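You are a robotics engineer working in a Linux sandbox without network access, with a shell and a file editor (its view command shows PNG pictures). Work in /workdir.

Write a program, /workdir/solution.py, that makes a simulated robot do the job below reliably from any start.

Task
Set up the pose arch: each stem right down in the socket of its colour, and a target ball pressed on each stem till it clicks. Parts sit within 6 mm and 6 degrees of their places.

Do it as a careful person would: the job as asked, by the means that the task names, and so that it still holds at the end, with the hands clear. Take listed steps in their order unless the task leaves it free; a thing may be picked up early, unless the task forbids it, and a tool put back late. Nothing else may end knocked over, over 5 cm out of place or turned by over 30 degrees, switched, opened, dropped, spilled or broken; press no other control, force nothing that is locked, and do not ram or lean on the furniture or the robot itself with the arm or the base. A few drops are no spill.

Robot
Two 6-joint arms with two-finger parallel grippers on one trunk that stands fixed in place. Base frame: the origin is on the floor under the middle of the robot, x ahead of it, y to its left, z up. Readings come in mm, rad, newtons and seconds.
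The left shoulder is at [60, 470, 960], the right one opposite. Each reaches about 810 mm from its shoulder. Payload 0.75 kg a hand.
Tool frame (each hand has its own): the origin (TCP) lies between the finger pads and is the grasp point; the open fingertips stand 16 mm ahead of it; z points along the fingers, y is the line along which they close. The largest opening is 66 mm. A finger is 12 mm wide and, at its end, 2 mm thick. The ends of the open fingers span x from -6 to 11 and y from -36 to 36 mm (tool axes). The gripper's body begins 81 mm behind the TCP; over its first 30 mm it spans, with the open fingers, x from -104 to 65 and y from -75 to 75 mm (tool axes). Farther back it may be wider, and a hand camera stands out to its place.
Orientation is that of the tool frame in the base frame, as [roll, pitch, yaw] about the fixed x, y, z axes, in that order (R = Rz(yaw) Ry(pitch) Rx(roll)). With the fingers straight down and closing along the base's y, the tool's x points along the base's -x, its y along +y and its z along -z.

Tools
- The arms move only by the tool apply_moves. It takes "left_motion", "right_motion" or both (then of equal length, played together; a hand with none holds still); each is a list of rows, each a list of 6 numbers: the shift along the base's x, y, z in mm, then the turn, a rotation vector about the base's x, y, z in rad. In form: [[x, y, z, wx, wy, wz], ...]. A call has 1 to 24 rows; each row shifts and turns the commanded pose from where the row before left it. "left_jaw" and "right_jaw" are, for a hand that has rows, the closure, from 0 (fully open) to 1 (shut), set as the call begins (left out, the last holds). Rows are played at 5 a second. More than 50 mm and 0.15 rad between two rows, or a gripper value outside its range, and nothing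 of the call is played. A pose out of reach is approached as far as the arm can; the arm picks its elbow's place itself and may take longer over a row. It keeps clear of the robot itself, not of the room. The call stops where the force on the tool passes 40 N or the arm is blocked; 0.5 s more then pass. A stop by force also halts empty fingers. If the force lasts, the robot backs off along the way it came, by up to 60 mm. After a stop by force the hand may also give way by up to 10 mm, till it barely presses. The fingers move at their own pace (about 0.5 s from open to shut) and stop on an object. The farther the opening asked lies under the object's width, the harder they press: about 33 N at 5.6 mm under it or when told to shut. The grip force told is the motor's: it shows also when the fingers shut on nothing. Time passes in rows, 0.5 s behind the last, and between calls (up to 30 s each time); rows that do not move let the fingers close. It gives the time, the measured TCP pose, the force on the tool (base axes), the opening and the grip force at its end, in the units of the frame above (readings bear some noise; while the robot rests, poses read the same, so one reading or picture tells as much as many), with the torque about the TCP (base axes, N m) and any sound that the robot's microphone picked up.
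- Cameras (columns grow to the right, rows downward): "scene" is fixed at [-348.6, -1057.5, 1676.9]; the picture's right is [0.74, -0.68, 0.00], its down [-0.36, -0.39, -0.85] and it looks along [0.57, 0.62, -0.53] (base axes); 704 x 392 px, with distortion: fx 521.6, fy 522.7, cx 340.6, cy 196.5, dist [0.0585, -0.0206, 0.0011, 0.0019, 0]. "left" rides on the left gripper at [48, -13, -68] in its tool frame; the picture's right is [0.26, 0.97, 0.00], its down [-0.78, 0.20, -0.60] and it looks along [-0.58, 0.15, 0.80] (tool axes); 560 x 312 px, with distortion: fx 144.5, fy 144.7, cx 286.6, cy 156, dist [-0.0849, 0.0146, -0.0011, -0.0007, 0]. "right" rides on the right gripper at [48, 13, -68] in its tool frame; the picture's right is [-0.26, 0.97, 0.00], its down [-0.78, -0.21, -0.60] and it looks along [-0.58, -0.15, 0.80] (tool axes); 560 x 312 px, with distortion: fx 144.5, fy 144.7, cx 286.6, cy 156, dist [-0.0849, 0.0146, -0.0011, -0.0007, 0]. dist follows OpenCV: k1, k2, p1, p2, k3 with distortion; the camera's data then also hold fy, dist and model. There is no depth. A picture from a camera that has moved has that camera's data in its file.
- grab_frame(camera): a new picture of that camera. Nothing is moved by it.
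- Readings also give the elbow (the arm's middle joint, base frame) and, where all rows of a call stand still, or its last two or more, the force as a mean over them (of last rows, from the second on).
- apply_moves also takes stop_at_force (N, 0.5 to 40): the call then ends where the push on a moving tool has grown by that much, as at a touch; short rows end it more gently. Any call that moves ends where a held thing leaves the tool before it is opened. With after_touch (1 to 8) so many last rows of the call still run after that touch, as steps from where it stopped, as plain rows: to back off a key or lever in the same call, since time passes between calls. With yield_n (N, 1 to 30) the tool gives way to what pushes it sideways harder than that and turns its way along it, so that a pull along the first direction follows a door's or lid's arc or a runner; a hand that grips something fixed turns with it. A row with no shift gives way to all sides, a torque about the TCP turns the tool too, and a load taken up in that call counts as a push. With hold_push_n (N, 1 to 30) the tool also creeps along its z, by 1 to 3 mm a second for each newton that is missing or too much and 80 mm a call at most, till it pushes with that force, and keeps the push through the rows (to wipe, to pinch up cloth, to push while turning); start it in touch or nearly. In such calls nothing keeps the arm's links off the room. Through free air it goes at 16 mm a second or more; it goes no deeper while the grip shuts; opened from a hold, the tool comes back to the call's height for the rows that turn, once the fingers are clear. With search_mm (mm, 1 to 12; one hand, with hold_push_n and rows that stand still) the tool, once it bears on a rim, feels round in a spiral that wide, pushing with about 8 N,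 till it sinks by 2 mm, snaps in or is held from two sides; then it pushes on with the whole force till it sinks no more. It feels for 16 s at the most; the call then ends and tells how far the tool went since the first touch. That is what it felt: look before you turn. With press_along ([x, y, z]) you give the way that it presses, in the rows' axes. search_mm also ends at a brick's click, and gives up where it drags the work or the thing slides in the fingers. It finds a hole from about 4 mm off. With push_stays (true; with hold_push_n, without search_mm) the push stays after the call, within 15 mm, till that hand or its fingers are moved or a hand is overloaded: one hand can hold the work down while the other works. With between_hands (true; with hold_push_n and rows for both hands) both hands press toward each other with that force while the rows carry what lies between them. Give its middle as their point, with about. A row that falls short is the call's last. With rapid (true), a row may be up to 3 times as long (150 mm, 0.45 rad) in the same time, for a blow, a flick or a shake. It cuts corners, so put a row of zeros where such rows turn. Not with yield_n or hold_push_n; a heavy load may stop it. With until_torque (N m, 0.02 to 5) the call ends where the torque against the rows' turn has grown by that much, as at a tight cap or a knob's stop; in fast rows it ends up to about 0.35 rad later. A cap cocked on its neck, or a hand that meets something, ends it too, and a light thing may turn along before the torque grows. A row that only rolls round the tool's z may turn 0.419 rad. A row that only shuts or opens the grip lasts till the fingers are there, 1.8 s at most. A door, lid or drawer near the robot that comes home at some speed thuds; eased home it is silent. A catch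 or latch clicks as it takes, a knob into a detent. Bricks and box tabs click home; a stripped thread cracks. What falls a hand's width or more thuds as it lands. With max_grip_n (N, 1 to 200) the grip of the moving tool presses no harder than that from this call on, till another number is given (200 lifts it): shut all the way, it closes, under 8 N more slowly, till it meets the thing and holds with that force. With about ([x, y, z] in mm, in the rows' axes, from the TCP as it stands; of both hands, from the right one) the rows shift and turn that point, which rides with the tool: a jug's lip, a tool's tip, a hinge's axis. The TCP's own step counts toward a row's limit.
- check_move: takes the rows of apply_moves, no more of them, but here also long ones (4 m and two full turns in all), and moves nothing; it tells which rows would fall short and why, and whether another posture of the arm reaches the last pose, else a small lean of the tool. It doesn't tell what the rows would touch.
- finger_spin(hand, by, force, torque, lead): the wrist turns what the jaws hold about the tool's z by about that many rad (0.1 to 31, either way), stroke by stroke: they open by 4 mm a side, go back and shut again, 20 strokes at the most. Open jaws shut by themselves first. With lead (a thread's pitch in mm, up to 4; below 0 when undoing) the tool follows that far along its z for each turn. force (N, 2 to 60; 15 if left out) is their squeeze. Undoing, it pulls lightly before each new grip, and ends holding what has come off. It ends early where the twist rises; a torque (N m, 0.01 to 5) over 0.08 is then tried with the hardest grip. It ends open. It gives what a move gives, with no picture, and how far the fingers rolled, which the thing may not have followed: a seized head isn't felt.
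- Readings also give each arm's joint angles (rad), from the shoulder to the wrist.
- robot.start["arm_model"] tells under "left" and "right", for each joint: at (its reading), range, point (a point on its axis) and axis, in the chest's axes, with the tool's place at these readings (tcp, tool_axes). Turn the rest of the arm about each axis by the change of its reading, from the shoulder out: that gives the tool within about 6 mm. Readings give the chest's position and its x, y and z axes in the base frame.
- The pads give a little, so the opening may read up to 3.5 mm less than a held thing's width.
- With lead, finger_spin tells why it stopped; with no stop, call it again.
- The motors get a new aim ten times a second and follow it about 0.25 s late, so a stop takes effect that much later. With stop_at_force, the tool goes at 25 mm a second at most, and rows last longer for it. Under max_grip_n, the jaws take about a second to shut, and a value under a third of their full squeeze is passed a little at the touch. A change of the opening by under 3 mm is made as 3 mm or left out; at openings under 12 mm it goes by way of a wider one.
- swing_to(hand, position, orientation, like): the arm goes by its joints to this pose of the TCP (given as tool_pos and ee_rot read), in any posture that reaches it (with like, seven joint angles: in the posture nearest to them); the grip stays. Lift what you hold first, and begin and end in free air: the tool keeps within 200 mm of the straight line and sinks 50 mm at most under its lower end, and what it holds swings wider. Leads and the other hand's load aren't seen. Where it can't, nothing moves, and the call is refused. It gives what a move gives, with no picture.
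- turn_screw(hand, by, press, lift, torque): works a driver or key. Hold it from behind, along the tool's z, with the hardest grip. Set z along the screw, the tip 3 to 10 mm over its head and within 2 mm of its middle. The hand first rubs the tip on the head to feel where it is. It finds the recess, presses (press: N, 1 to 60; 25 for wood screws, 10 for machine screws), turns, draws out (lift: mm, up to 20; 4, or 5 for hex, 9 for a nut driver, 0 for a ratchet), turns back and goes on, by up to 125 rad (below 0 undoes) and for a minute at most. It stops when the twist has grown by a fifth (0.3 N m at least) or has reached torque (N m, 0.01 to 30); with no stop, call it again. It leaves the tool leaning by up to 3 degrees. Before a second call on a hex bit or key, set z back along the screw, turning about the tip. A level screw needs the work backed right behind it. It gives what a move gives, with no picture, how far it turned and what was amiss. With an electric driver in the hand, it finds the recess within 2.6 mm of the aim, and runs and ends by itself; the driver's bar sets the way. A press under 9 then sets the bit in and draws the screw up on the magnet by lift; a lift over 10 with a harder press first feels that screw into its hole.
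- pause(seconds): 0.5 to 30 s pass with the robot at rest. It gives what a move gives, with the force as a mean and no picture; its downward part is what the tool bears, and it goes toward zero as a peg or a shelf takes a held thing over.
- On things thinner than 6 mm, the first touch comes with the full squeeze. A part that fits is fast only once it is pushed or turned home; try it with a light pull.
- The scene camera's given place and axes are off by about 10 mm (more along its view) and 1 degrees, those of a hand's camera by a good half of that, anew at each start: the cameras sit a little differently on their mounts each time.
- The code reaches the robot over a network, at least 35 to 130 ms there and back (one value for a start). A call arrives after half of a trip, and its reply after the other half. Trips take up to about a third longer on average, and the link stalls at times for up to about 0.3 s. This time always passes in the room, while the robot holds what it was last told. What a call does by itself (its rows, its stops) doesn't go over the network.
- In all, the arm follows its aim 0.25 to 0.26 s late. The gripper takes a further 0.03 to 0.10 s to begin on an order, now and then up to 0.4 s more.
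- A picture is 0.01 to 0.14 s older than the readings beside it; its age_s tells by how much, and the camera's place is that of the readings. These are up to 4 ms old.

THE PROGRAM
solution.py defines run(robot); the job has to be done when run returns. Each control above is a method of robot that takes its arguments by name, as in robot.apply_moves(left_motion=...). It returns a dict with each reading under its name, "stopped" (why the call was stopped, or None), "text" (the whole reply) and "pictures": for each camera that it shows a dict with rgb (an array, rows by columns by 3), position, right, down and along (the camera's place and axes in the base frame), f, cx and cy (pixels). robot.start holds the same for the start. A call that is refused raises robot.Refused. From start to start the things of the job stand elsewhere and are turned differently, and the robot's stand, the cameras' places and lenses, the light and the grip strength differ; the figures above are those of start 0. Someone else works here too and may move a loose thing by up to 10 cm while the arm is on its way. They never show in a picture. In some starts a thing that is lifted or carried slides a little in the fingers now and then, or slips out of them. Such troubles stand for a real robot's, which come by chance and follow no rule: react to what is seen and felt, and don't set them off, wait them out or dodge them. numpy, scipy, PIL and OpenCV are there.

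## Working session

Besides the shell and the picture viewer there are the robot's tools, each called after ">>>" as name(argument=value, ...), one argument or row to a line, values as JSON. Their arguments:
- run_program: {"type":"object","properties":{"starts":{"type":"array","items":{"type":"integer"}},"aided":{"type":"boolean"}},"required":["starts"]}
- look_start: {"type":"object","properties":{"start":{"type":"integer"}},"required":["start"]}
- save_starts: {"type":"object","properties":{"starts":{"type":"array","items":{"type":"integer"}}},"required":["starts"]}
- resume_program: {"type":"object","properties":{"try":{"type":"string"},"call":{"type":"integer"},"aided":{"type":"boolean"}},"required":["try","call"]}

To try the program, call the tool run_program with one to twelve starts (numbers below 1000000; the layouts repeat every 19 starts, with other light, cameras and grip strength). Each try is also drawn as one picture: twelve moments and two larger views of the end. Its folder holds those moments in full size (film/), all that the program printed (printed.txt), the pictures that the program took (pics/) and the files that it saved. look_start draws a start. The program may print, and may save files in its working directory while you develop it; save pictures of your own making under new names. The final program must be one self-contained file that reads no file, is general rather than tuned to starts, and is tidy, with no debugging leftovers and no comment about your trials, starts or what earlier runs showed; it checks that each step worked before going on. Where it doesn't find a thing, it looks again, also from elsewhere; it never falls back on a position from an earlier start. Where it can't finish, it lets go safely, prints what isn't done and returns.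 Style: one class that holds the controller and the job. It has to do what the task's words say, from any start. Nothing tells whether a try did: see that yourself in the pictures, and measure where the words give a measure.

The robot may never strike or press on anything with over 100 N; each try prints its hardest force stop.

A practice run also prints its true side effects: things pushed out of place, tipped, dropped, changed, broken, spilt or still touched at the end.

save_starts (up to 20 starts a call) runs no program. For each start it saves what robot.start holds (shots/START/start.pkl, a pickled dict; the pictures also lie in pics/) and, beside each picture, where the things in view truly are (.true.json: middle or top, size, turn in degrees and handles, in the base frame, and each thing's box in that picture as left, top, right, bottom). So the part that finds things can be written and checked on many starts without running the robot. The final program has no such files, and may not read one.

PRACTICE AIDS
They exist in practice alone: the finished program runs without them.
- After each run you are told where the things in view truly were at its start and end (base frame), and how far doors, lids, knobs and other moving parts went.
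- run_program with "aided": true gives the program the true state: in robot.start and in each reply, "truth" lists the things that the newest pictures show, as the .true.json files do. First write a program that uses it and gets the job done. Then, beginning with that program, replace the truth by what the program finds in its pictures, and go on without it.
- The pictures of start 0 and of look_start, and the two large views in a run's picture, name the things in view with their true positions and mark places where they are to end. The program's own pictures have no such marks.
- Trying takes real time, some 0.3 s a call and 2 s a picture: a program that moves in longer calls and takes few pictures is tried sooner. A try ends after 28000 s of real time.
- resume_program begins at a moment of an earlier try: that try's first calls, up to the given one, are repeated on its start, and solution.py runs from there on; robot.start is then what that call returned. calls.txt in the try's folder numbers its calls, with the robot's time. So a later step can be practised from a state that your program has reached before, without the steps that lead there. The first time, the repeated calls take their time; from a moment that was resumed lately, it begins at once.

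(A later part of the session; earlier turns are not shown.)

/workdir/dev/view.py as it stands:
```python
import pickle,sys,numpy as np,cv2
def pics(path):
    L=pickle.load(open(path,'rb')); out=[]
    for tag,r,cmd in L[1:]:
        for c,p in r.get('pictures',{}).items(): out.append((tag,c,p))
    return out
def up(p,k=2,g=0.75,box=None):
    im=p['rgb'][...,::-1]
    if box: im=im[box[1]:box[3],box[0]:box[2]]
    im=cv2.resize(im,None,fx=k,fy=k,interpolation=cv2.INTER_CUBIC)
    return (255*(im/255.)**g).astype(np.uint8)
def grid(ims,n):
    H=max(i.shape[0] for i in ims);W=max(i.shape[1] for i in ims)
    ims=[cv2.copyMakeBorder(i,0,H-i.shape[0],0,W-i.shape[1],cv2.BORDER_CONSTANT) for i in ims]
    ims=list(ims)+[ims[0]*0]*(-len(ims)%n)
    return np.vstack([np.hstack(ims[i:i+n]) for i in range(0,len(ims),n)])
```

```bash
cd /workdir; cat src/e_find.py src/d_parts.py src/b2_ball.py; cat src/z_dev.py; cat dev/devjob.py
```

```text
    # --- finding loose parts

    def nearer_hand(self, point):
        return "left" if point[1] > self.arch.pose[1, 3] + 30 else "right"

    def look_at(self, point, distance, toward):
        """A picture of a point, taken about this way; none if no hand gets there."""
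        for hand in sorted(SIDES, key=lambda hand: hand != self.nearer_hand(point)):
            posture = self.viewpoint(hand, point, distance, toward)
            if posture is not None and self.arms[hand].load is None:
                self.travel(hand, posture)
                return [self.look(hand)]
        return []

    def sweep(self, near, count):
        """Yields up to so many pictures of the table, from one place after another, beginning near a point."""
        points = [carry(self.arch.pose, (x, y, BALL_RADIUS)) for x in (-190, -20) for y in range(-420, 451, 145)]
        points.sort(key=lambda point: norm(point - near))
        for toward, point in list(product(((0, 0, -1), (0.7, 0, -1)), points))[:count]:
            yield from self.look_at(point, 250, toward)

    def circle(self, point, distance):
        """Pictures of a point from three sides."""
        return [view for toward in ((0.45, 0.5, -1), (0.45, -0.5, -1), (-0.45, 0, -1))
                for view in self.look_at(point, distance, toward)]

    def notice_balls(self, view):
        """Notes the balls in a picture that aren't known yet, and tells if there are any."""
        eye, before = view.pose[:3, 3], len(self.balls)
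        for place, merit in ball_candidates(view, self.table, self.blockers(view, self.balls)):
            known = [norm(np.cross(ball.pose[:3, 3] - eye, unit(place - eye))) for ball in self.balls if ball.state != "held"]
            if merit > 0.72 and min(known, default=np.inf) > BALL_RADIUS and angle(eye - place, UP) < 55:
                self.balls.append(new_ball(place))
                print("  noticed", carry(inv(self.arch.pose), place), merit)  # DBG
        return len(self.balls) > before

    def orient(self, ball, view, centre):
        """Adds what a picture shows of a resting ball's collar to what is known of it, and gives its axis."""
        ball.evidence = ball.evidence + collar_evidence(view, centre, WAYS)
        lowest = centre[2] - self.table + COLLAR_END * WAYS[:, 2] - COLLAR_RADIUS * norm(WAYS[:, :2], axis=1)
        lying, standing = (np.exp(-0.5 * ((angle(WAYS, -UP) - tilt) / 4) ** 2) for tilt in (BALL_TILT, 0))
        resting = 4 * (lying + standing * (centre[2] > self.table + 21)) - np.abs(lowest - np.clip(lowest, -3, 12))
        return -likeliest(WAYS, ball.evidence + resting)

    def examine(self, ball):
        """Sees just how a ball lies; forgets it if it isn't there."""
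        views = self.circle(ball.pose[:3, 3], 140)
        centre = locate_sphere(views, ball.pose[:3, 3], (6, 6, 6))
        showing = [view for view in views if roundness(view, centre[None])[0] > 0.55]
        twins = [other for other in self.balls if other.state == "loose" and norm(other.pose[:3, 3] - centre) < 20]
        if len(showing) < 2 or twins:
            self.lose(ball)
        else:
            ball.evidence, ball.state = 0.0, "loose"
            for view in showing:
                ball.pose = pointing(centre, self.orient(ball, view, locate_sphere([view], centre, (1, 1, 1))))
            print("  examined", carry(inv(self.arch.pose), centre), "tilt", angle(ball.pose[:3, 2], UP).round(), "yaw", np.degrees(np.arctan2(-ball.pose[1, 2], -ball.pose[0, 2])).round(), len(showing), ball.evidence.max().round(1))  # DBG
        for view in views:
            self.notice_balls(view)

    def lose(self, part):
        """Notes that a part isn't at its known pose any more."""
        print("  lost", part.name, carry(inv(self.arch.pose), part.pose[:3, 3]))  # DBG
        self.last_seen, part.pose, part.state = carry(part.pose, part.hull.mean(0)), None, "lost"
        self.balls = [ball for ball in self.balls if ball is not part]

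    def find_balls(self):
        """Makes sure of how the loose balls lie, and looks for those that are missing."""
        views = self.sweep(self.last_seen, 28)
        while True:
            glimpsed = [ball for ball in self.balls if ball.state == "glimpsed"]
            if glimpsed:
                self.examine(glimpsed[0])
            elif len(self.balls) >= len(HUES) - self.balls_gone:
                return
            elif (view := next(views, None)) is None:
                self.balls_gone = len(HUES) - len(self.balls)
            else:
                self.notice_balls(view)

    def stem_points(self, views, stem, points):
        """The largest cluster of those points that show the stem's colour wherever they are in sight."""
        socket = Record(solids=[solid(carry(socket_mouth(stem.colour), box(32, 32, (-48, 4))))], pose=self.arch.pose)
        in_sight, shown = np.sum([painted(view, stem.colour, points, [socket, self.leaflet]) for view in views], 0)
        return largest_cluster(points[(shown == in_sight) & (shown >= min(len(views), 2))], STEM_LENGTH[stem.colour])

    def find_stem(self, stem):
        """Looks all over the table for a stem that has gone from its place."""
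        ground = lattice(range(200, 800, 3), range(-650, 600, 3), self.table + 8).reshape(-1, 3)
        for view in self.sweep(self.last_seen, 28):
            patch = self.stem_points([view], stem, ground[norm(ground - view.pose[:3, 3], axis=1) < 450])
            if len(patch) < 30:
                continue
            middle, views = patch.mean(0), [view]
            views += self.circle(middle, 190)
            space = lattice(range(-130, 131, 3), range(-130, 131, 3), range(2, 190, 3)).reshape(-1, 3)
            points = self.stem_points(views, stem, space + (*middle[:2], self.table))
            if len(points) < 60:
                continue
            middle, axis = points.mean(0), np.linalg.svd(points - points.mean(0), full_matrices=False)[2][0]
            fits = []
            for way, roll in product((1, -1), (0, 45)):
                pivot = pointing(middle, way * axis)
                start = pivot @ turn("z", roll) @ shift(z=(PIN_LENGTH - STEM_LENGTH[stem.colour]) / 2)
                fits.append(match(self.sights(views[1:], stem), placed(stem, start), pivot, spread((3, 3, 10), (4, 4, 20))))
            best = max(fits, key=lambda found: found.met[0] + 4 * found.met[1])
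            print("  found", stem.name, [(f.met, f.seen) for f in fits], to_step(inv(self.arch.pose) @ best.pose) * S6)  # DBG
            if best.share > 0.5:
                return self.settle(stem, best.pose)
        raise Setback("the %s is nowhere to be seen" % stem.name)

    def settle(self, stem, pose):
        """Notes where a stem has come to rest."""
        foot, top = carry(inv(self.socket(stem.colour).pose) @ pose, [(0, 0, 0), (0, 0, 60)])
        stem.pose, stem.state = pose, "seated" if foot[2] < 2.5 and norm(foot[:2]) < 5 and norm(top[:2]) < 5 else "loose"

    def locate(self, view, part):
        """Where a picture shows a part that should be about at its known pose; None if it isn't there."""
        if part.colour is None:
            centre = locate_sphere([view], part.pose[:3, 3], (4, 4, 1.2))
            return pointing(centre, self.orient(part, view, centre)) if roundness(view, centre[None])[0] > 0.55 else None
        if part.state == "racked":
            found = self.sight(view, self.rack, spread(2.5, 0.8))
            pose = part.pose if found is None else found.pose @ rack_cup(part.colour)
            spine = carry(pose, part.hull.reshape(-1, 4, 3).mean(1)[:-2])
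            in_sight, shown = painted(view, part.colour, spine, self.blockers(view, [part]))
            return pose if 2 * shown.sum() >= in_sight.sum() else None
        pivot = shift(*carry(part.pose, part.hull.mean(0)))
        found = match(self.sights([view], part), part, pivot, spread((5, 5, 1), (1, 1, 8)))
        print("  locate", found.met, found.seen)  # DBG
        return found.pose if found.share > 0.55 and found.count > 15 else None

# ------------------------------------------------------------------------ parts and grips

def grip_at(slant, depth, height=0.0, skew=0.0):
    """A part's pose in the tool: its lower end points toward the camera's side, slant degrees off the fingers."""
    return shift(PAD_X, 0, depth) @ turn("y", 180 + slant) @ turn("x", skew) @ shift(z=-height)


def new_stem(colour):
    """Like a ball, a stem has a list of grips; those of quality 0 only serve to lay it where it can be taken better."""
    length = STEM_LENGTH[colour]
    grips = [(grip_at(slant, depth, min(length - 22, 66)), 0.3 - 0.003 * abs(slant - 55) - 0.005 * (depth - 6))
             for slant in (35, 45, 57, 65, 75) for depth in (6, 13)]
    grips += [(grip_at(slant, 13, height), 0) for slant in (60, 90, 120) for height in (22, length / 2 - 4)]
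    return Record(name=colour + " stem", colour=colour, solids=stem_solids(colour), pose=None, state="racked",
                  hull=np.vstack([box(STEM_WIDTH, STEM_WIDTH, (z,)) for z in np.linspace(0, length, 12)]),
                  spins=turn("z", np.arange(0, 360, 90)), thickness=11.2, opening=32.0,
                  grips=np.array([grip for grip, _ in grips]), quality=np.array([quality for _, quality in grips]),
                  lying=shift(z=STEM_WIDTH / 2) @ turn("y", -90) @ shift(z=-length / 2))


def new_ball(centre):
    grips = [(grip_at(slant, depth, 0, skew), 0.3 - 0.003 * abs(slant - 70) - 0.008 * abs(skew) - 0.02 * (depth - 6.5))
             for slant in (38, 50, 62, 75, 88, 100) for depth, skew in ((6.5, 0), (9, 0), (9, -15), (9, 15))]
    grips += [(grip_at(slant, 9, 0, skew), 0) for slant in (-100, -75, -50, 20, 125) for skew in (0, -15, 15)]
    grips += [(grip_at(slant, 9, 0, skew), 0) for slant in (-75, 75) for skew in (-32, 32)]
    return Record(name="ball", colour=None, solids=ball_solids(), pose=shift(*centre), state="glimpsed", evidence=0.0,
                  hull=np.vstack([sphere(BALL_RADIUS, 40), cylinder(COLLAR_RADIUS, -COLLAR_END, -16)[::3]]),
                  spins=turn("z", np.arange(0, 360, 15)), thickness=26.5, opening=42.0,
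                  grips=np.array([grip for grip, _ in grips]), quality=np.array([quality for _, quality in grips]),
                  lying=shift(z=BALL_RADIUS) @ turn("y", -BALL_TILT))


def in_view(part, grip):
    """Whether the end that is to be fitted points to where the hand's camera can guide it."""
    way = -grip[:3, 2]
    return way[0] > 0.3 and way[2] > (-0.45 if part.colour is None else 0.1) and abs(way[1]) < 0.42


def way_out(part):
    """The way to lift a part: along its axis if it stands in something, else straight up."""
    return part.pose[:3, 2] if part.pose[2, 2] > 0.7 else UP


def nearest_spin(part, pose, like):
    """Of the poses that a part's symmetry makes equal to this one, the one that is turned most like another."""
    local = inv(pose) @ like
    degrees = np.degrees(np.arctan2(local[1, 0] - local[0, 1], local[0, 0] + local[1, 1]))
    return pose @ turn("z", degrees if part.colour is None else 90 * round(degrees / 90))


def centred(part, grip):
    """The grip once the closing pads have centred the part between them, and squared it if it is a stem."""
    if part.colour is not None:
        face = grip[:3, :2].T[np.argmax(np.abs(grip[1, :2]))]
        pads = shift(PAD_X, 0, 9)
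        grip = pads @ from_step(np.r_[0, 0, 0, np.cross(face, (0, np.sign(face[1]), 0))]) @ inv(pads) @ grip
    return shift(y=-grip[1, 3]) @ grip



def limb(view, centres, radii, count=24):
    """Rings of points round the lines of sight to these centres, indexed by centre, radius and direction."""
    sight = unit(centres - view.pose[:3, 3])
    sideways = unit(np.cross(sight, view.pose[:3, 1]))
    around = np.arange(count)[:, None] * 2 * np.pi / count
    ways = np.cos(around) * sideways[:, None] + np.sin(around) * np.cross(sight, sideways)[:, None]
    return centres[:, None, None] + np.array(radii)[:, None, None] * ways[:, None]


def roundness(view, centres):
    """How much each centre looks like that of a ball: 1 for a pale disc of its size on a plain ground."""
    pixels = project(view, limb(view, centres, BALL_RADIUS * np.array([0.35, 0.75, 1.3])))
    pale = sample(view.colours["pale"], pixels)
    return ((pale[:, :2].min(1) - pale[:, 2]) * in_frame(view, pixels[:, 2], 0)).mean(1)


def ball_candidates(view, table, blockers):
    """The places on the table where a picture shows something like a ball, each with its roundness."""
    places = lattice(range(200, 800, 3), range(-700, 600, 3), table + 17)[:, :, 0]
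    pixels = project(view, places)
    likely = (in_frame(view, pixels) & (norm(places - view.pose[:3, 3], axis=2) < 420)
              & (sample(view.colours["pale"], pixels) > 0.6))
    merit = np.zeros(likely.shape)
    merit[likely] = roundness(view, places[likely])
    peaks = (merit == maximum_filter(merit, 11)) & (merit > 0.3)
    clear = ~hidden(view, places[peaks], blockers)
    return list(zip(places[peaks][clear], merit[peaks][clear]))


def locate_sphere(views, centre, doubt):
    """The centre, within about doubt (mm along the base's axes), that best lays a ball on the pale discs."""
    mean, width, random = centre, np.array(doubt, float), np.random.default_rng(0)
    for _ in range(9):
        centres = mean + width * random.normal(size=(150, 3))
        merit = -0.01 * (((centres - centre) / doubt) ** 2).sum(1)
        for view in views:
            pixel = norm(centre - view.pose[:3, 3]) / view.focal[0]
            pixels = project(view, limb(view, centres, BALL_RADIUS + 1.3 * np.array([-pixel, pixel]), 48))
            pale = sample(view.colours["pale"], pixels)
            merit += ((pale[:, 0] - pale[:, 1]) * in_frame(view, pixels[:, 1], 0)).mean(1)
        best = centres[np.argsort(-merit)[:15]]
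        mean, width = best[:8].mean(0), 0.3 * width + best.std(0)
    return mean


def collar_evidence(view, centre, ways):
    """How much a picture shows a collar that points each of these ways from a ball's centre.

    The shiny collar is striped along its axis, and the stripes end where it does.
    """
    eye = view.pose[:3, 3] - centre
    facing = unit(eye - (ways @ eye)[:, None] * ways)
    across, along = np.linspace(-10, 10, 21), np.arange(13, COLLAR_END + 4.1)
    section = (across[:, None] * np.cross(ways, facing)[:, None]
               + np.sqrt(np.maximum(COLLAR_RADIUS ** 2 - across ** 2, 0))[:, None] * facing[:, None])
    points = section[:, :, None] + along[:, None] * ways[:, None, None]
    pixels = project(view, centre + points)
    off_limb = norm(np.cross(unit(points - eye), eye), axis=-1) - BALL_RADIUS
    in_front = (off_limb < -1.5) & (points @ eye > 0)
    free = ((off_limb > 1.5) | in_front) & in_frame(view, pixels) & (sample(view.unmasked, pixels) > 0.5)
    grey = np.sqrt(np.maximum(sample(cv2.GaussianBlur(view.grey, (0, 0), 0.6), pixels), 0.01))
    stripes = np.diff(grey, axis=1) * free[:, 1:] * free[:, :-1]
    side, beyond = (np.abs(stripes[..., part].sum(2)).sum(1) for part in (along < COLLAR_END, along > COLLAR_END + 1))
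    steps = np.abs(grey[..., 2:] - grey[..., :-2]) * free[..., 2:] * free[..., :-2]
    end = steps[:, np.abs(across) < COLLAR_RADIUS][..., along[1:-1] == COLLAR_END].sum((1, 2))
    cost = (free * (4 + 20 * in_front * sample(view.colours["pale"], pixels))).mean((1, 2))
    return (side - beyond) * norm(np.cross(ways, unit(eye)), axis=1) + 2 * end - cost


def mask_out(view, things):
    """A map that is 1 where none of these things, which are close to the camera, is in the picture."""
    mask = np.ones(view.grey.shape, np.float32)
    for thing in things:
        for body in thing.solids:
            pixels = project(view, carry(thing.pose, body.corners))
            cv2.fillConvexPoly(mask, cv2.convexHull(np.clip(pixels, -2000, 2000).round().astype(np.int32)), 0)
    return cv2.erode(mask, np.ones((5, 5)))


def likeliest(ways, evidence):
    """The mean of the ways round the best one."""
    near = angle(ways, ways[np.argmax(evidence)]) < 20
    return unit((near * np.exp(evidence - evidence.max())) @ ways)


def slid_ball(view, tool, grip):
    """The grip that a picture shows for a held ball, which may have slid and turned between the pads."""
    slides = lattice(np.arange(-9, 9.1, 0.5), 0, np.arange(-9, 9.1, 0.5)).reshape(-1, 3)
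    centres = carry(tool, grip[:3, 3] + slides)
    grey = np.sqrt(np.maximum(sample(view.grey, project(view, limb(view, centres, BALL_RADIUS + np.array([-1, 1]), 72))), 0))
    centre = centres[np.argmax(np.minimum(np.abs(grey[:, 0] - grey[:, 1]), 0.08).mean(1) - 1e-4 * norm(slides, axis=1))]
    turns = np.array([turn("y", slant) @ grip @ turn("x", skew) for slant in range(-60, 61, 3) for skew in range(-15, 16, 3)])
    ways = -(tool @ turns)[:, :3, 2]
    axis = -likeliest(ways, collar_evidence(view, centre, ways) - 0.03 * angle(ways, -(tool @ grip)[:3, 2]))
    return inv(tool) @ pointing(centre, axis)

import sys,pickle,time; sys.path.insert(0,'/workdir/dev')
from devjob import wrap
S6=np.array([1,1,1,57.3,57.3,57.3])
def run(robot):
    J=wrap(PoseArchJob,globals())(robot)
    try: J.run()
    finally:
        J.save()
import pickle,time,numpy as np
np.set_printoptions(precision=2,suppress=True,linewidth=200)
class Proxy:
    def __init__(s,r,j): s.r=r; s.j=j; s.start=r.start; s.Refused=r.Refused
    def __getattr__(s,n):
        f=getattr(s.r,n)
        def g(**k):
            s.j.calls+=1; o=f(**k); s.j.truth=o.get('truth') or s.j.truth
            extra=[l for l in o['text'].split('\n') if not l.startswith(('time','left','right','chest','taken'))]
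            if extra: print('   #%d text:'%s.j.calls,' | '.join(extra)[:250])
            return o
        return g
def wrap(C,G):
    class D(C):
        def __init__(s,robot,resume=False):
            s.calls=0; s.truth=robot.start.get('truth'); s.views=[]; s.moves=[]; s.t0=time.time()
            if resume: s.robot=Proxy(robot,s); s.reading=robot.start
            else: super().__init__(Proxy(robot,s))
        def look(s,hand):
            v=super().look(hand); a=s.arms[hand]
            s.views.append(dict(call=s.calls,cast=a.cast,picture=v.picture,pose=v.pose,hand=hand,joints=v.joints,width=v.width,truth=s.truth,mount=s.mount(hand),offsets=a.offsets.copy(),grip=a.grip,load=a.load and a.load.name,arch=s.arch.pose,rack=s.rack.pose,table=s.table,
                things=[(t.name,t.state,t.pose) for t in [*s.stems.values(),*s.balls]],by=[f.function for f in __import__('inspect').stack()[1:4]]))
            return v
        def play(s,hand,aims,**o):
            q0=s.joints(hand)
            try: super().play(hand,aims,**o)
            finally:
                q=s.joints(hand); s.moves.append((s.calls,hand,q0,q,G['nearest_posture'](hand,s.arms[hand].aim,q),np.r_[s.reading[hand+'_contact_force'],s.reading[hand+'_wrist_torque']],s.width(hand),__import__('inspect').stack()[2].function))
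        def report(s):
            print('t',s.reading['time'],'real',round(time.time()-s.t0),'calls',s.calls,'table',round(s.table,1),'arch',G['to_step'](s.arch.pose)*[1,1,1,57,57,57],'rack-arch',G['to_step'](np.linalg.inv(s.arch.pose)@s.rack.pose)*[1,1,1,57,57,57])
            for h,a in s.arms.items():
                E=np.array([x.weights@G['to_step'](np.linalg.inv(s.links(h,x.joints).tool@s.mount(h))@x.fixture.pose@np.linalg.inv(x.seen)) for x in s.sightings if x.hand==h])
                print(h,'off',np.degrees(a.offsets),'mount',s.mount(h)[:3,3],a.mount_step*[1,1,1,57,57,57],'n',len(E),'chi',np.sqrt((E**2).mean(1)).round(1)[-12:],'bias',1000*a.bias.ravel().round(4))
        def dump(s,name,**extra):
            print('DUMP',name,'at call',s.calls)
            pickle.dump(({k:v for k,v in vars(s).items() if k not in ('robot','views','moves','t0')},extra),open(name+'.pkl','wb'))
        def load(s,path):
            d,extra=pickle.load(open(path,'rb')); r=s.reading; vars(s).update(d); s.reading=r; return extra
        def save(s): pickle.dump((s.views,s.moves),open('log.pkl','wb'))
    return D
```

```bash
cd /workdir; cat src/b_vis.py; cat dev/lib.py
```

```text
# --------------------------------------------------------------------------------- vision

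def colour_cast(pictures):
    """The tint of the brighter half of these pictures, which is the table's."""
    smooth = np.vstack([cv2.GaussianBlur(picture["rgb"].astype(np.float32), (0, 0), 1.0) for picture in pictures])
    grey = smooth.mean(2)
    bright = (grey >= np.median(grey)) & (grey < 245)
    return np.median(smooth[bright] / (grey[bright, None] + 1e-3), axis=0)


def develop(picture, pose, cast):
    """A white-balanced picture with its lens, its camera's pose and a map of each colour."""
    image = picture["rgb"].astype(np.float32) / cast
    hue, saturation, value = cv2.split(cv2.cvtColor(cv2.GaussianBlur(image, (0, 0), 0.7) / 255, cv2.COLOR_RGB2HSV))
    coloured = np.clip((saturation * value / (value + 0.047) - 0.17) / 0.15, 0, 1)
    colours = {name: coloured * np.clip((30 - np.abs((hue - centre + 180) % 360 - 180)) / 10, 0, 1)
               for name, centre in HUES.items()}
    smooth = cv2.GaussianBlur(image, (0, 0), 1.0)
    grey = smooth.mean(2)
    level = np.percentile(grey, 80)
    colours["dark"] = np.clip(2.5 - 4 * grey / level, 0, 1)
    # The balls are a shade warmer than the table, on their shaded side too.
    warmth = (smooth[..., 0] - smooth[..., 2]) / np.maximum(grey, 0.85 * level) / 0.05
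    colours["pale"] = np.maximum(np.clip(warmth, 0, 1), picture["rgb"].max(2) > 247) * (1 - coloured)
    return Record(image=image, grey=image.mean(2) / level, colours=colours, pose=pose, size=np.array(grey.shape[::-1]),
                  focal=np.array([picture["f"], picture["fy"]]), centre=np.array([picture["cx"], picture["cy"]]),
                  lens=np.array(picture["dist"], float))


def project(view, points):
    local = (points - view.pose[:3, 3]) @ view.pose[:3, :3]
    depth = np.maximum(local[..., 2], 1.0)
    x, y = local[..., 0] / depth, local[..., 1] / depth
    k1, k2, p1, p2 = view.lens[:4]
    r2 = x * x + y * y
    gain = 1 + r2 * (k1 + r2 * k2)
    return view.centre + view.focal * np.stack([x * gain + 2 * p1 * x * y + p2 * (r2 + 2 * x * x),
                                                y * gain + p1 * (r2 + 2 * y * y) + 2 * p2 * x * y], -1)


def rays(view, pixels):
    matrix = np.array([[view.focal[0], 0, view.centre[0]], [0, view.focal[1], view.centre[1]], [0, 0, 1]])
    flat = cv2.undistortPointsIter(np.asarray(pixels, float).reshape(-1, 1, 2), matrix, view.lens,
                                   None, None, (3, 50, 1e-6))[:, 0]
    return unit(np.c_[flat, np.ones(len(flat))]) @ view.pose[:3, :3].T


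def in_frame(view, pixels, margin=3):
    return ((pixels > margin) & (pixels < view.size - 1 - margin)).all(-1)


def sample(layer, pixels):
    """The values of a picture or a map at fractional pixels."""
    flat = np.clip(pixels, -9, 9999).reshape(-1, 2).astype(np.float32)
    grid = np.resize(flat, (len(flat) // 1024 + 1, 1024, 2)) if len(flat) else np.zeros((1, 1, 2), np.float32)
    values = cv2.remap(layer, grid, None, cv2.INTER_CUBIC, borderMode=cv2.BORDER_REPLICATE)
    return values.reshape((-1,) + layer.shape[2:])[:len(flat)].reshape(pixels.shape[:-1] + layer.shape[2:])


def hidden(view, points, things):
    """Which points lie behind, or inside, one of these things."""
    covered = np.zeros(len(points), bool)
    for thing in things:
        back = inv(thing.pose)
        local, eye = carry(back, points), carry(back, view.pose[:3, 3])
        sight = unit(local - eye)
        for body in thing.solids:
            near = norm(np.cross(sight, body.centre - eye), axis=1) < body.radius
            if near.any():
                height = local[near] @ body.planes[:, :3].T + body.planes[:, 3] + 0.3
                rate = (eye - local[near]) @ body.planes[:, :3].T
                crossing = -height / np.where(rate == 0, 1e-9, rate)
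                enters = np.where(rate < 0, crossing, 0).max(1)
                covered[near] |= np.maximum(enters, 0) < np.minimum(np.where(rate >= 0, crossing, 1).min(1), 1)
    return covered


def outline(view, thing, blockers, spacing=2.5):
    """Points on the edges of a thing that the camera sees, and the way across each edge in the picture."""
    eye = carry(inv(thing.pose), view.pose[:3, 3])
    rows = []
    for number, body in enumerate(thing.solids):
        if body.look:
            facing = ((eye - body.ends[:, :1]) * body.normals).sum(2) > 0
            rim = facing[:, 0] != facing[:, 1]
            crease = facing.all(1) & (body.normals.prod(1).sum(1) < 0.9) & (body.look != "dark")
            sight = unit(body.ends - eye)
            length = (rim | crease) * np.radians(angle(sight[:, 0], sight[:, 1])) * view.focal[0] / spacing
            total = np.cumsum(length)
            marks = np.arange(0.5, total[-1])
            edge = np.searchsorted(total, marks)
            along = body.ends[edge, 1] - body.ends[edge, 0]
            point = body.ends[edge, 1] - along * ((total[edge] - marks) / length[edge])[:, None]
            rows.append(np.c_[point, unit(along), body.normals[edge].sum(1), rim[edge], np.full(len(edge), number)])
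    rows = np.vstack(rows)
    rows = rows[in_frame(view, project(view, carry(thing.pose, rows[:, :3])))]
    rows = rows[~hidden(view, carry(thing.pose, rows[:, :3]), [thing] + blockers)]
    pixels, ahead, outside = (project(view, carry(thing.pose, rows[:, :3] + 0.1 * way))
                              for way in (0, rows[:, 3:6], rows[:, 6:9]))
    across = unit(ahead - pixels)[:, ::-1] * (1, -1)
    across *= np.where(((outside - pixels) * across).sum(1) < 0, -1, 1)[:, None]
    # Edges that run side by side within the blur can't be told apart.
    i, j = cKDTree(pixels).query_pairs(3.5, output_type="ndarray").T
    apart = np.abs(((pixels[i] - pixels[j]) * across[i]).sum(1))
    twins = (np.abs((across[i] * across[j]).sum(1)) > 0.97) & (apart > 0.6) & (apart < 2.7)
    keep = ~np.isin(np.arange(len(rows)), np.r_[i[twins], j[twins]])
    part = rows[keep, 10].astype(int)
    return Record(points=rows[keep, :3], pixels=pixels[keep], across=across[keep], rim=rows[keep, 9] > 0, part=part,
                  looks=np.array([body.look or "" for body in thing.solids])[part])


def find_edges(view, marks, reach):
    """For each point of an outline, the nearest fitting edge in the picture and how much it counts."""
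    offsets = np.arange(-reach - 2.5, reach + 2.6, 0.5)
    line = marks.pixels[:, None] + offsets[:, None] * marks.across[:, None]
    sideways = (marks.across[:, ::-1] * (1, -1))[:, None]
    profile = np.maximum(sum(sample(view.image, line + k * sideways) for k in (-1, 0, 1)) / 3, 0)
    slope = 2 * gaussian_filter1d(profile, 1.2, axis=1, order=1)
    strength = norm(slope, axis=2)
    peak = (strength >= np.roll(strength, 1, 1)) & (strength > np.roll(strength, -1, 1)) & (np.abs(offsets) <= reach)
    merit = peak * (strength > 3) * np.minimum(strength, 25) ** 0.7 * np.exp(-2 * (offsets / reach) ** 2)
    merit[marks.looks == "dark"] *= slope[marks.looks == "dark"].sum(2) > 12
    for colour in set(marks.looks) & set(HUES):
        these = marks.looks == colour
        painted = sample(view.colours[colour], line[these]) > 0.5
        merit[these] *= np.roll(painted, 4, 1) & (np.roll(painted, -5, 1) != marks.rim[these, None])
    row, column = np.arange(len(line)), np.clip(merit.argmax(1), 2, len(offsets) - 3)
    worth = (merit.max(1, initial=0) > 0) * np.minimum(strength[row, column] / 12, 1)
    # Blur mixes light, not grey values, so the exact place is taken from the picture without its gamma.
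    strength = norm(gaussian_filter1d(profile ** 1.6, 1.2, axis=1, order=1), axis=2)
    column += np.argmax([strength[row, column + k] for k in (-1, 0, 1)], 0) - 1
    before, at, after = (strength[row, column + k] for k in (-1, 0, 1))
    fine = np.clip(0.25 * (before - after) / np.minimum(before - 2 * at + after, -1e-6), -0.5, 0.5)
    return marks.pixels + (offsets[column] + fine)[:, None] * marks.across, worth


def placed(thing, pose):
    return Record(solids=thing.solids, pose=pose)


def search(sights, thing, pivot, doubt):
    """The pose, within about doubt (in the pivot's frame), that best lays a thing on its colours.

    Each of the sights is a picture and the things that may be in the way in it.
    """
    outlines = [(view, outline(view, thing, blockers)) for view, blockers in sights]
    rims = [(view, colour, marks.points[these], marks.across[these]) for view, marks in outlines
            for colour in sorted(set(marks.looks) & set(view.colours)) for these in [(marks.looks == colour) & marks.rim]]
    mean, width, random = np.zeros(6), doubt, np.random.default_rng(0)
    for blur in (3, 3, 2.5, 2, 1.5, 1.5, 1, 1, 1) if rims else ():
        steps = mean + width * random.normal(size=(250, 6))
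        poses = pivot @ from_step(steps) @ inv(pivot) @ thing.pose
        merit = -((steps / doubt) ** 2).sum(1)
        for view, colour, points, across in rims:
            layer = cv2.GaussianBlur(view.colours[colour], (0, 0), blur)
            pixels, across = project(view, carry(poses, points)), (blur + 1) * across
            merit += (sample(layer, pixels - across) - sample(layer, pixels + across)).sum(1) * blur
        best = steps[np.argsort(-merit)[:20]]
        mean, width = best[:10].mean(0), (width + best.std(0)) / 2
    return pivot @ from_step(mean) @ inv(pivot) @ thing.pose


def fit(sights, thing, pivot, doubt, reaches=(5, 4, 3, 2)):
    """Fits a thing's edges to the sights, keeping within about doubt of its pose.

    Gives the pose, the information on it (in the pivot's frame), and for each of the thing's solids
    the number of edge points in sight and the number that met an edge.
    """
    start, total = inv(pivot) @ thing.pose, np.zeros(6)
    for reach in reaches:
        moved = placed(thing, pivot @ from_step(total) @ start)
        found = [(view, marks, *find_edges(view, marks, reach))
                 for view, marks in ((view, outline(view, moved, blockers)) for view, blockers in sights)]
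        for _ in range(3):
            errors, slopes = [], []
            for view, marks, edges, _ in found:
                local = carry(from_step(total) @ start, marks.points)
                error = [((project(view, carry(pivot, local + way)) - edges) * marks.across).sum(1)
                         for way in np.vstack([np.zeros(3), 0.01 * np.eye(3)])]
                slope = (np.array(error[1:]) - error[0]).T / 0.01
                errors.append(error[0])
                slopes.append(np.c_[slope, np.cross(local - total[:3], slope)])
            error, slope, worth = np.concatenate(errors), np.vstack(slopes), np.concatenate([f[3] for f in found])
            weights = worth / (1 + (error / (0.35 * reach)) ** 2) ** 2 / 0.5 ** 2
            information = slope.T @ (slope * weights[:, None])
            total -= np.linalg.solve(information + np.diag(doubt ** -2.0), slope.T @ (weights * error) + total / doubt ** 2)
    part = np.concatenate([f[1].part for f in found])
    telling = np.concatenate([f[1].rim | (f[1].looks == "plain") for f in found])
    seen, met = (np.bincount(part, telling * w, len(thing.solids)) for w in (1, (worth > 0) & (np.abs(error) < 0.8)))
    return Record(pose=pivot @ from_step(total) @ start, information=information, seen=seen, met=met,
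                  count=met.sum(), share=met.sum() / max(seen.sum(), 1))


def match(sights, thing, pivot, doubt):
    """Searches for a thing by its colours, then fits its edges."""
    return fit(sights, placed(thing, search(sights, thing, pivot, doubt)), pivot, doubt)


def fixture_candidates(view, thing, count=4):
    """The likeliest poses on the table of a thing with several colours, facing the robot."""
    places = lattice(range(220, 720, 7), range(-450, 550, 7), 0)[:, :, 0]
    layers = {colour: cv2.GaussianBlur(cv2.dilate(layer, np.ones((3, 3))), (0, 0), 2) for colour, layer in view.colours.items()}
    yaws, merit = np.arange(-40, 41, 8), []
    for yaw in yaws:
        pose = shift(z=TABLE) @ turn("z", yaw)
        merit.append(0)
        for body in thing.solids:
            if body.look in HUES:
                pixels = project(view, places + carry(pose, body.centre + (0, 0, 10)))
                merit[-1] += sample(layers[body.look], pixels) * in_frame(view, pixels)
    merit = np.array(merit)
    peaks = np.argwhere((merit == maximum_filter(merit, (len(yaws), 7, 7))) & (merit > 1.2))
    peaks = sorted(peaks, key=lambda peak: -merit[tuple(peak)])[:count]
    return [shift(*places[row, column, :2], TABLE) @ turn("z", yaws[k]) for k, row, column in peaks]



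def best_placement(views, poses, corners, layer):
    """Of these poses, the one that best lays a flat shape on the high values of a map, and how well."""
    following = np.roll(corners, 1, 0)
    border = np.linspace(corners, following, 12)[1:-1]
    inward, merit = unit(corners.mean(0) - (corners + following) / 2), 0
    for view, margin in product(views, (4, 10)):
        pixels = project(view, carry(poses, np.array([border + margin * inward, border - margin * inward]).reshape(-1, 3)))
        free = (in_frame(view, pixels) & (sample(view.unmasked, pixels) > 0.5)).reshape(len(poses), 2, -1).all(1)
        inner, outer = sample(layer(view), pixels).reshape(len(poses), 2, -1).swapaxes(0, 1)
        merit += ((inner - outer) * free).mean(1) / 2
    return poses[np.argmax(merit)], merit.max()


def painted(view, colour, points, blockers):
    """For each point, whether the camera has it in sight, and whether it then shows this colour."""
    pixels = project(view, points)
    in_sight = in_frame(view, pixels) & (sample(view.unmasked, pixels) > 0.5)
    in_sight[in_sight] = ~hidden(view, points[in_sight], blockers)
    return in_sight, in_sight & (sample(view.colours[colour], pixels) > 0.5)


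def largest_cluster(points, reach):
    """The points within reach of the one that has the most neighbours."""
    if len(points) == 0:
        return points
    crowded = np.argmax(cKDTree(points).query_ball_point(points, reach / 2, return_length=True))
    return points[norm(points - points[crowded], axis=1) < reach]
import sys,pickle,time; sys.path.insert(0,'/workdir/dev')
import glob,os
src=''.join(open(f).read() for f in ['/workdir/src/a_geo.py','/workdir/src/b_vis.py']+sorted(glob.glob('/workdir/src/b2_*.py'))+['/workdir/src/d_parts.py','/workdir/src/c_arm.py']+sorted(glob.glob('/workdir/src/e_*.py')))
open('/tmp/core.py','w').write(src); sys.path.insert(0,'/tmp')
from core import *
from view import grid,up
np.set_printoptions(precision=2,suppress=True,linewidth=200)
S6=np.array([1,1,1,57.3,57.3,57.3])
def log(run): return pickle.load(open(glob.glob(f'/workdir/runs/{run}*/log.pkl')[0],'rb'))
def view_of(d):
    v=develop(d['picture'],d['pose'],d['cast'] if 'cast' in d else colour_cast([d['picture']])); v.hand=d['hand']; v.width=d['width']; v.tool=d['pose']@inv(d['mount']); v.picture=d['picture']; return v
def draw(v,things=(),k=2,bx=(130,0,430,220),B=()):
    im=up(v.picture,k,0.7)
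    for th in things:
        for u in outline(v,th,list(B)).pixels: cv2.circle(im,tuple(((u+0.5)*k-0.5).round().astype(int)),1 if k>2 else 0,(255,255,0),-1)
    return im[bx[1]*k:bx[3]*k,bx[0]*k:bx[2]*k]
def show(ims,n,f='a'): cv2.imwrite(f'/workdir/v/{f}.png',grid(ims,n))
```

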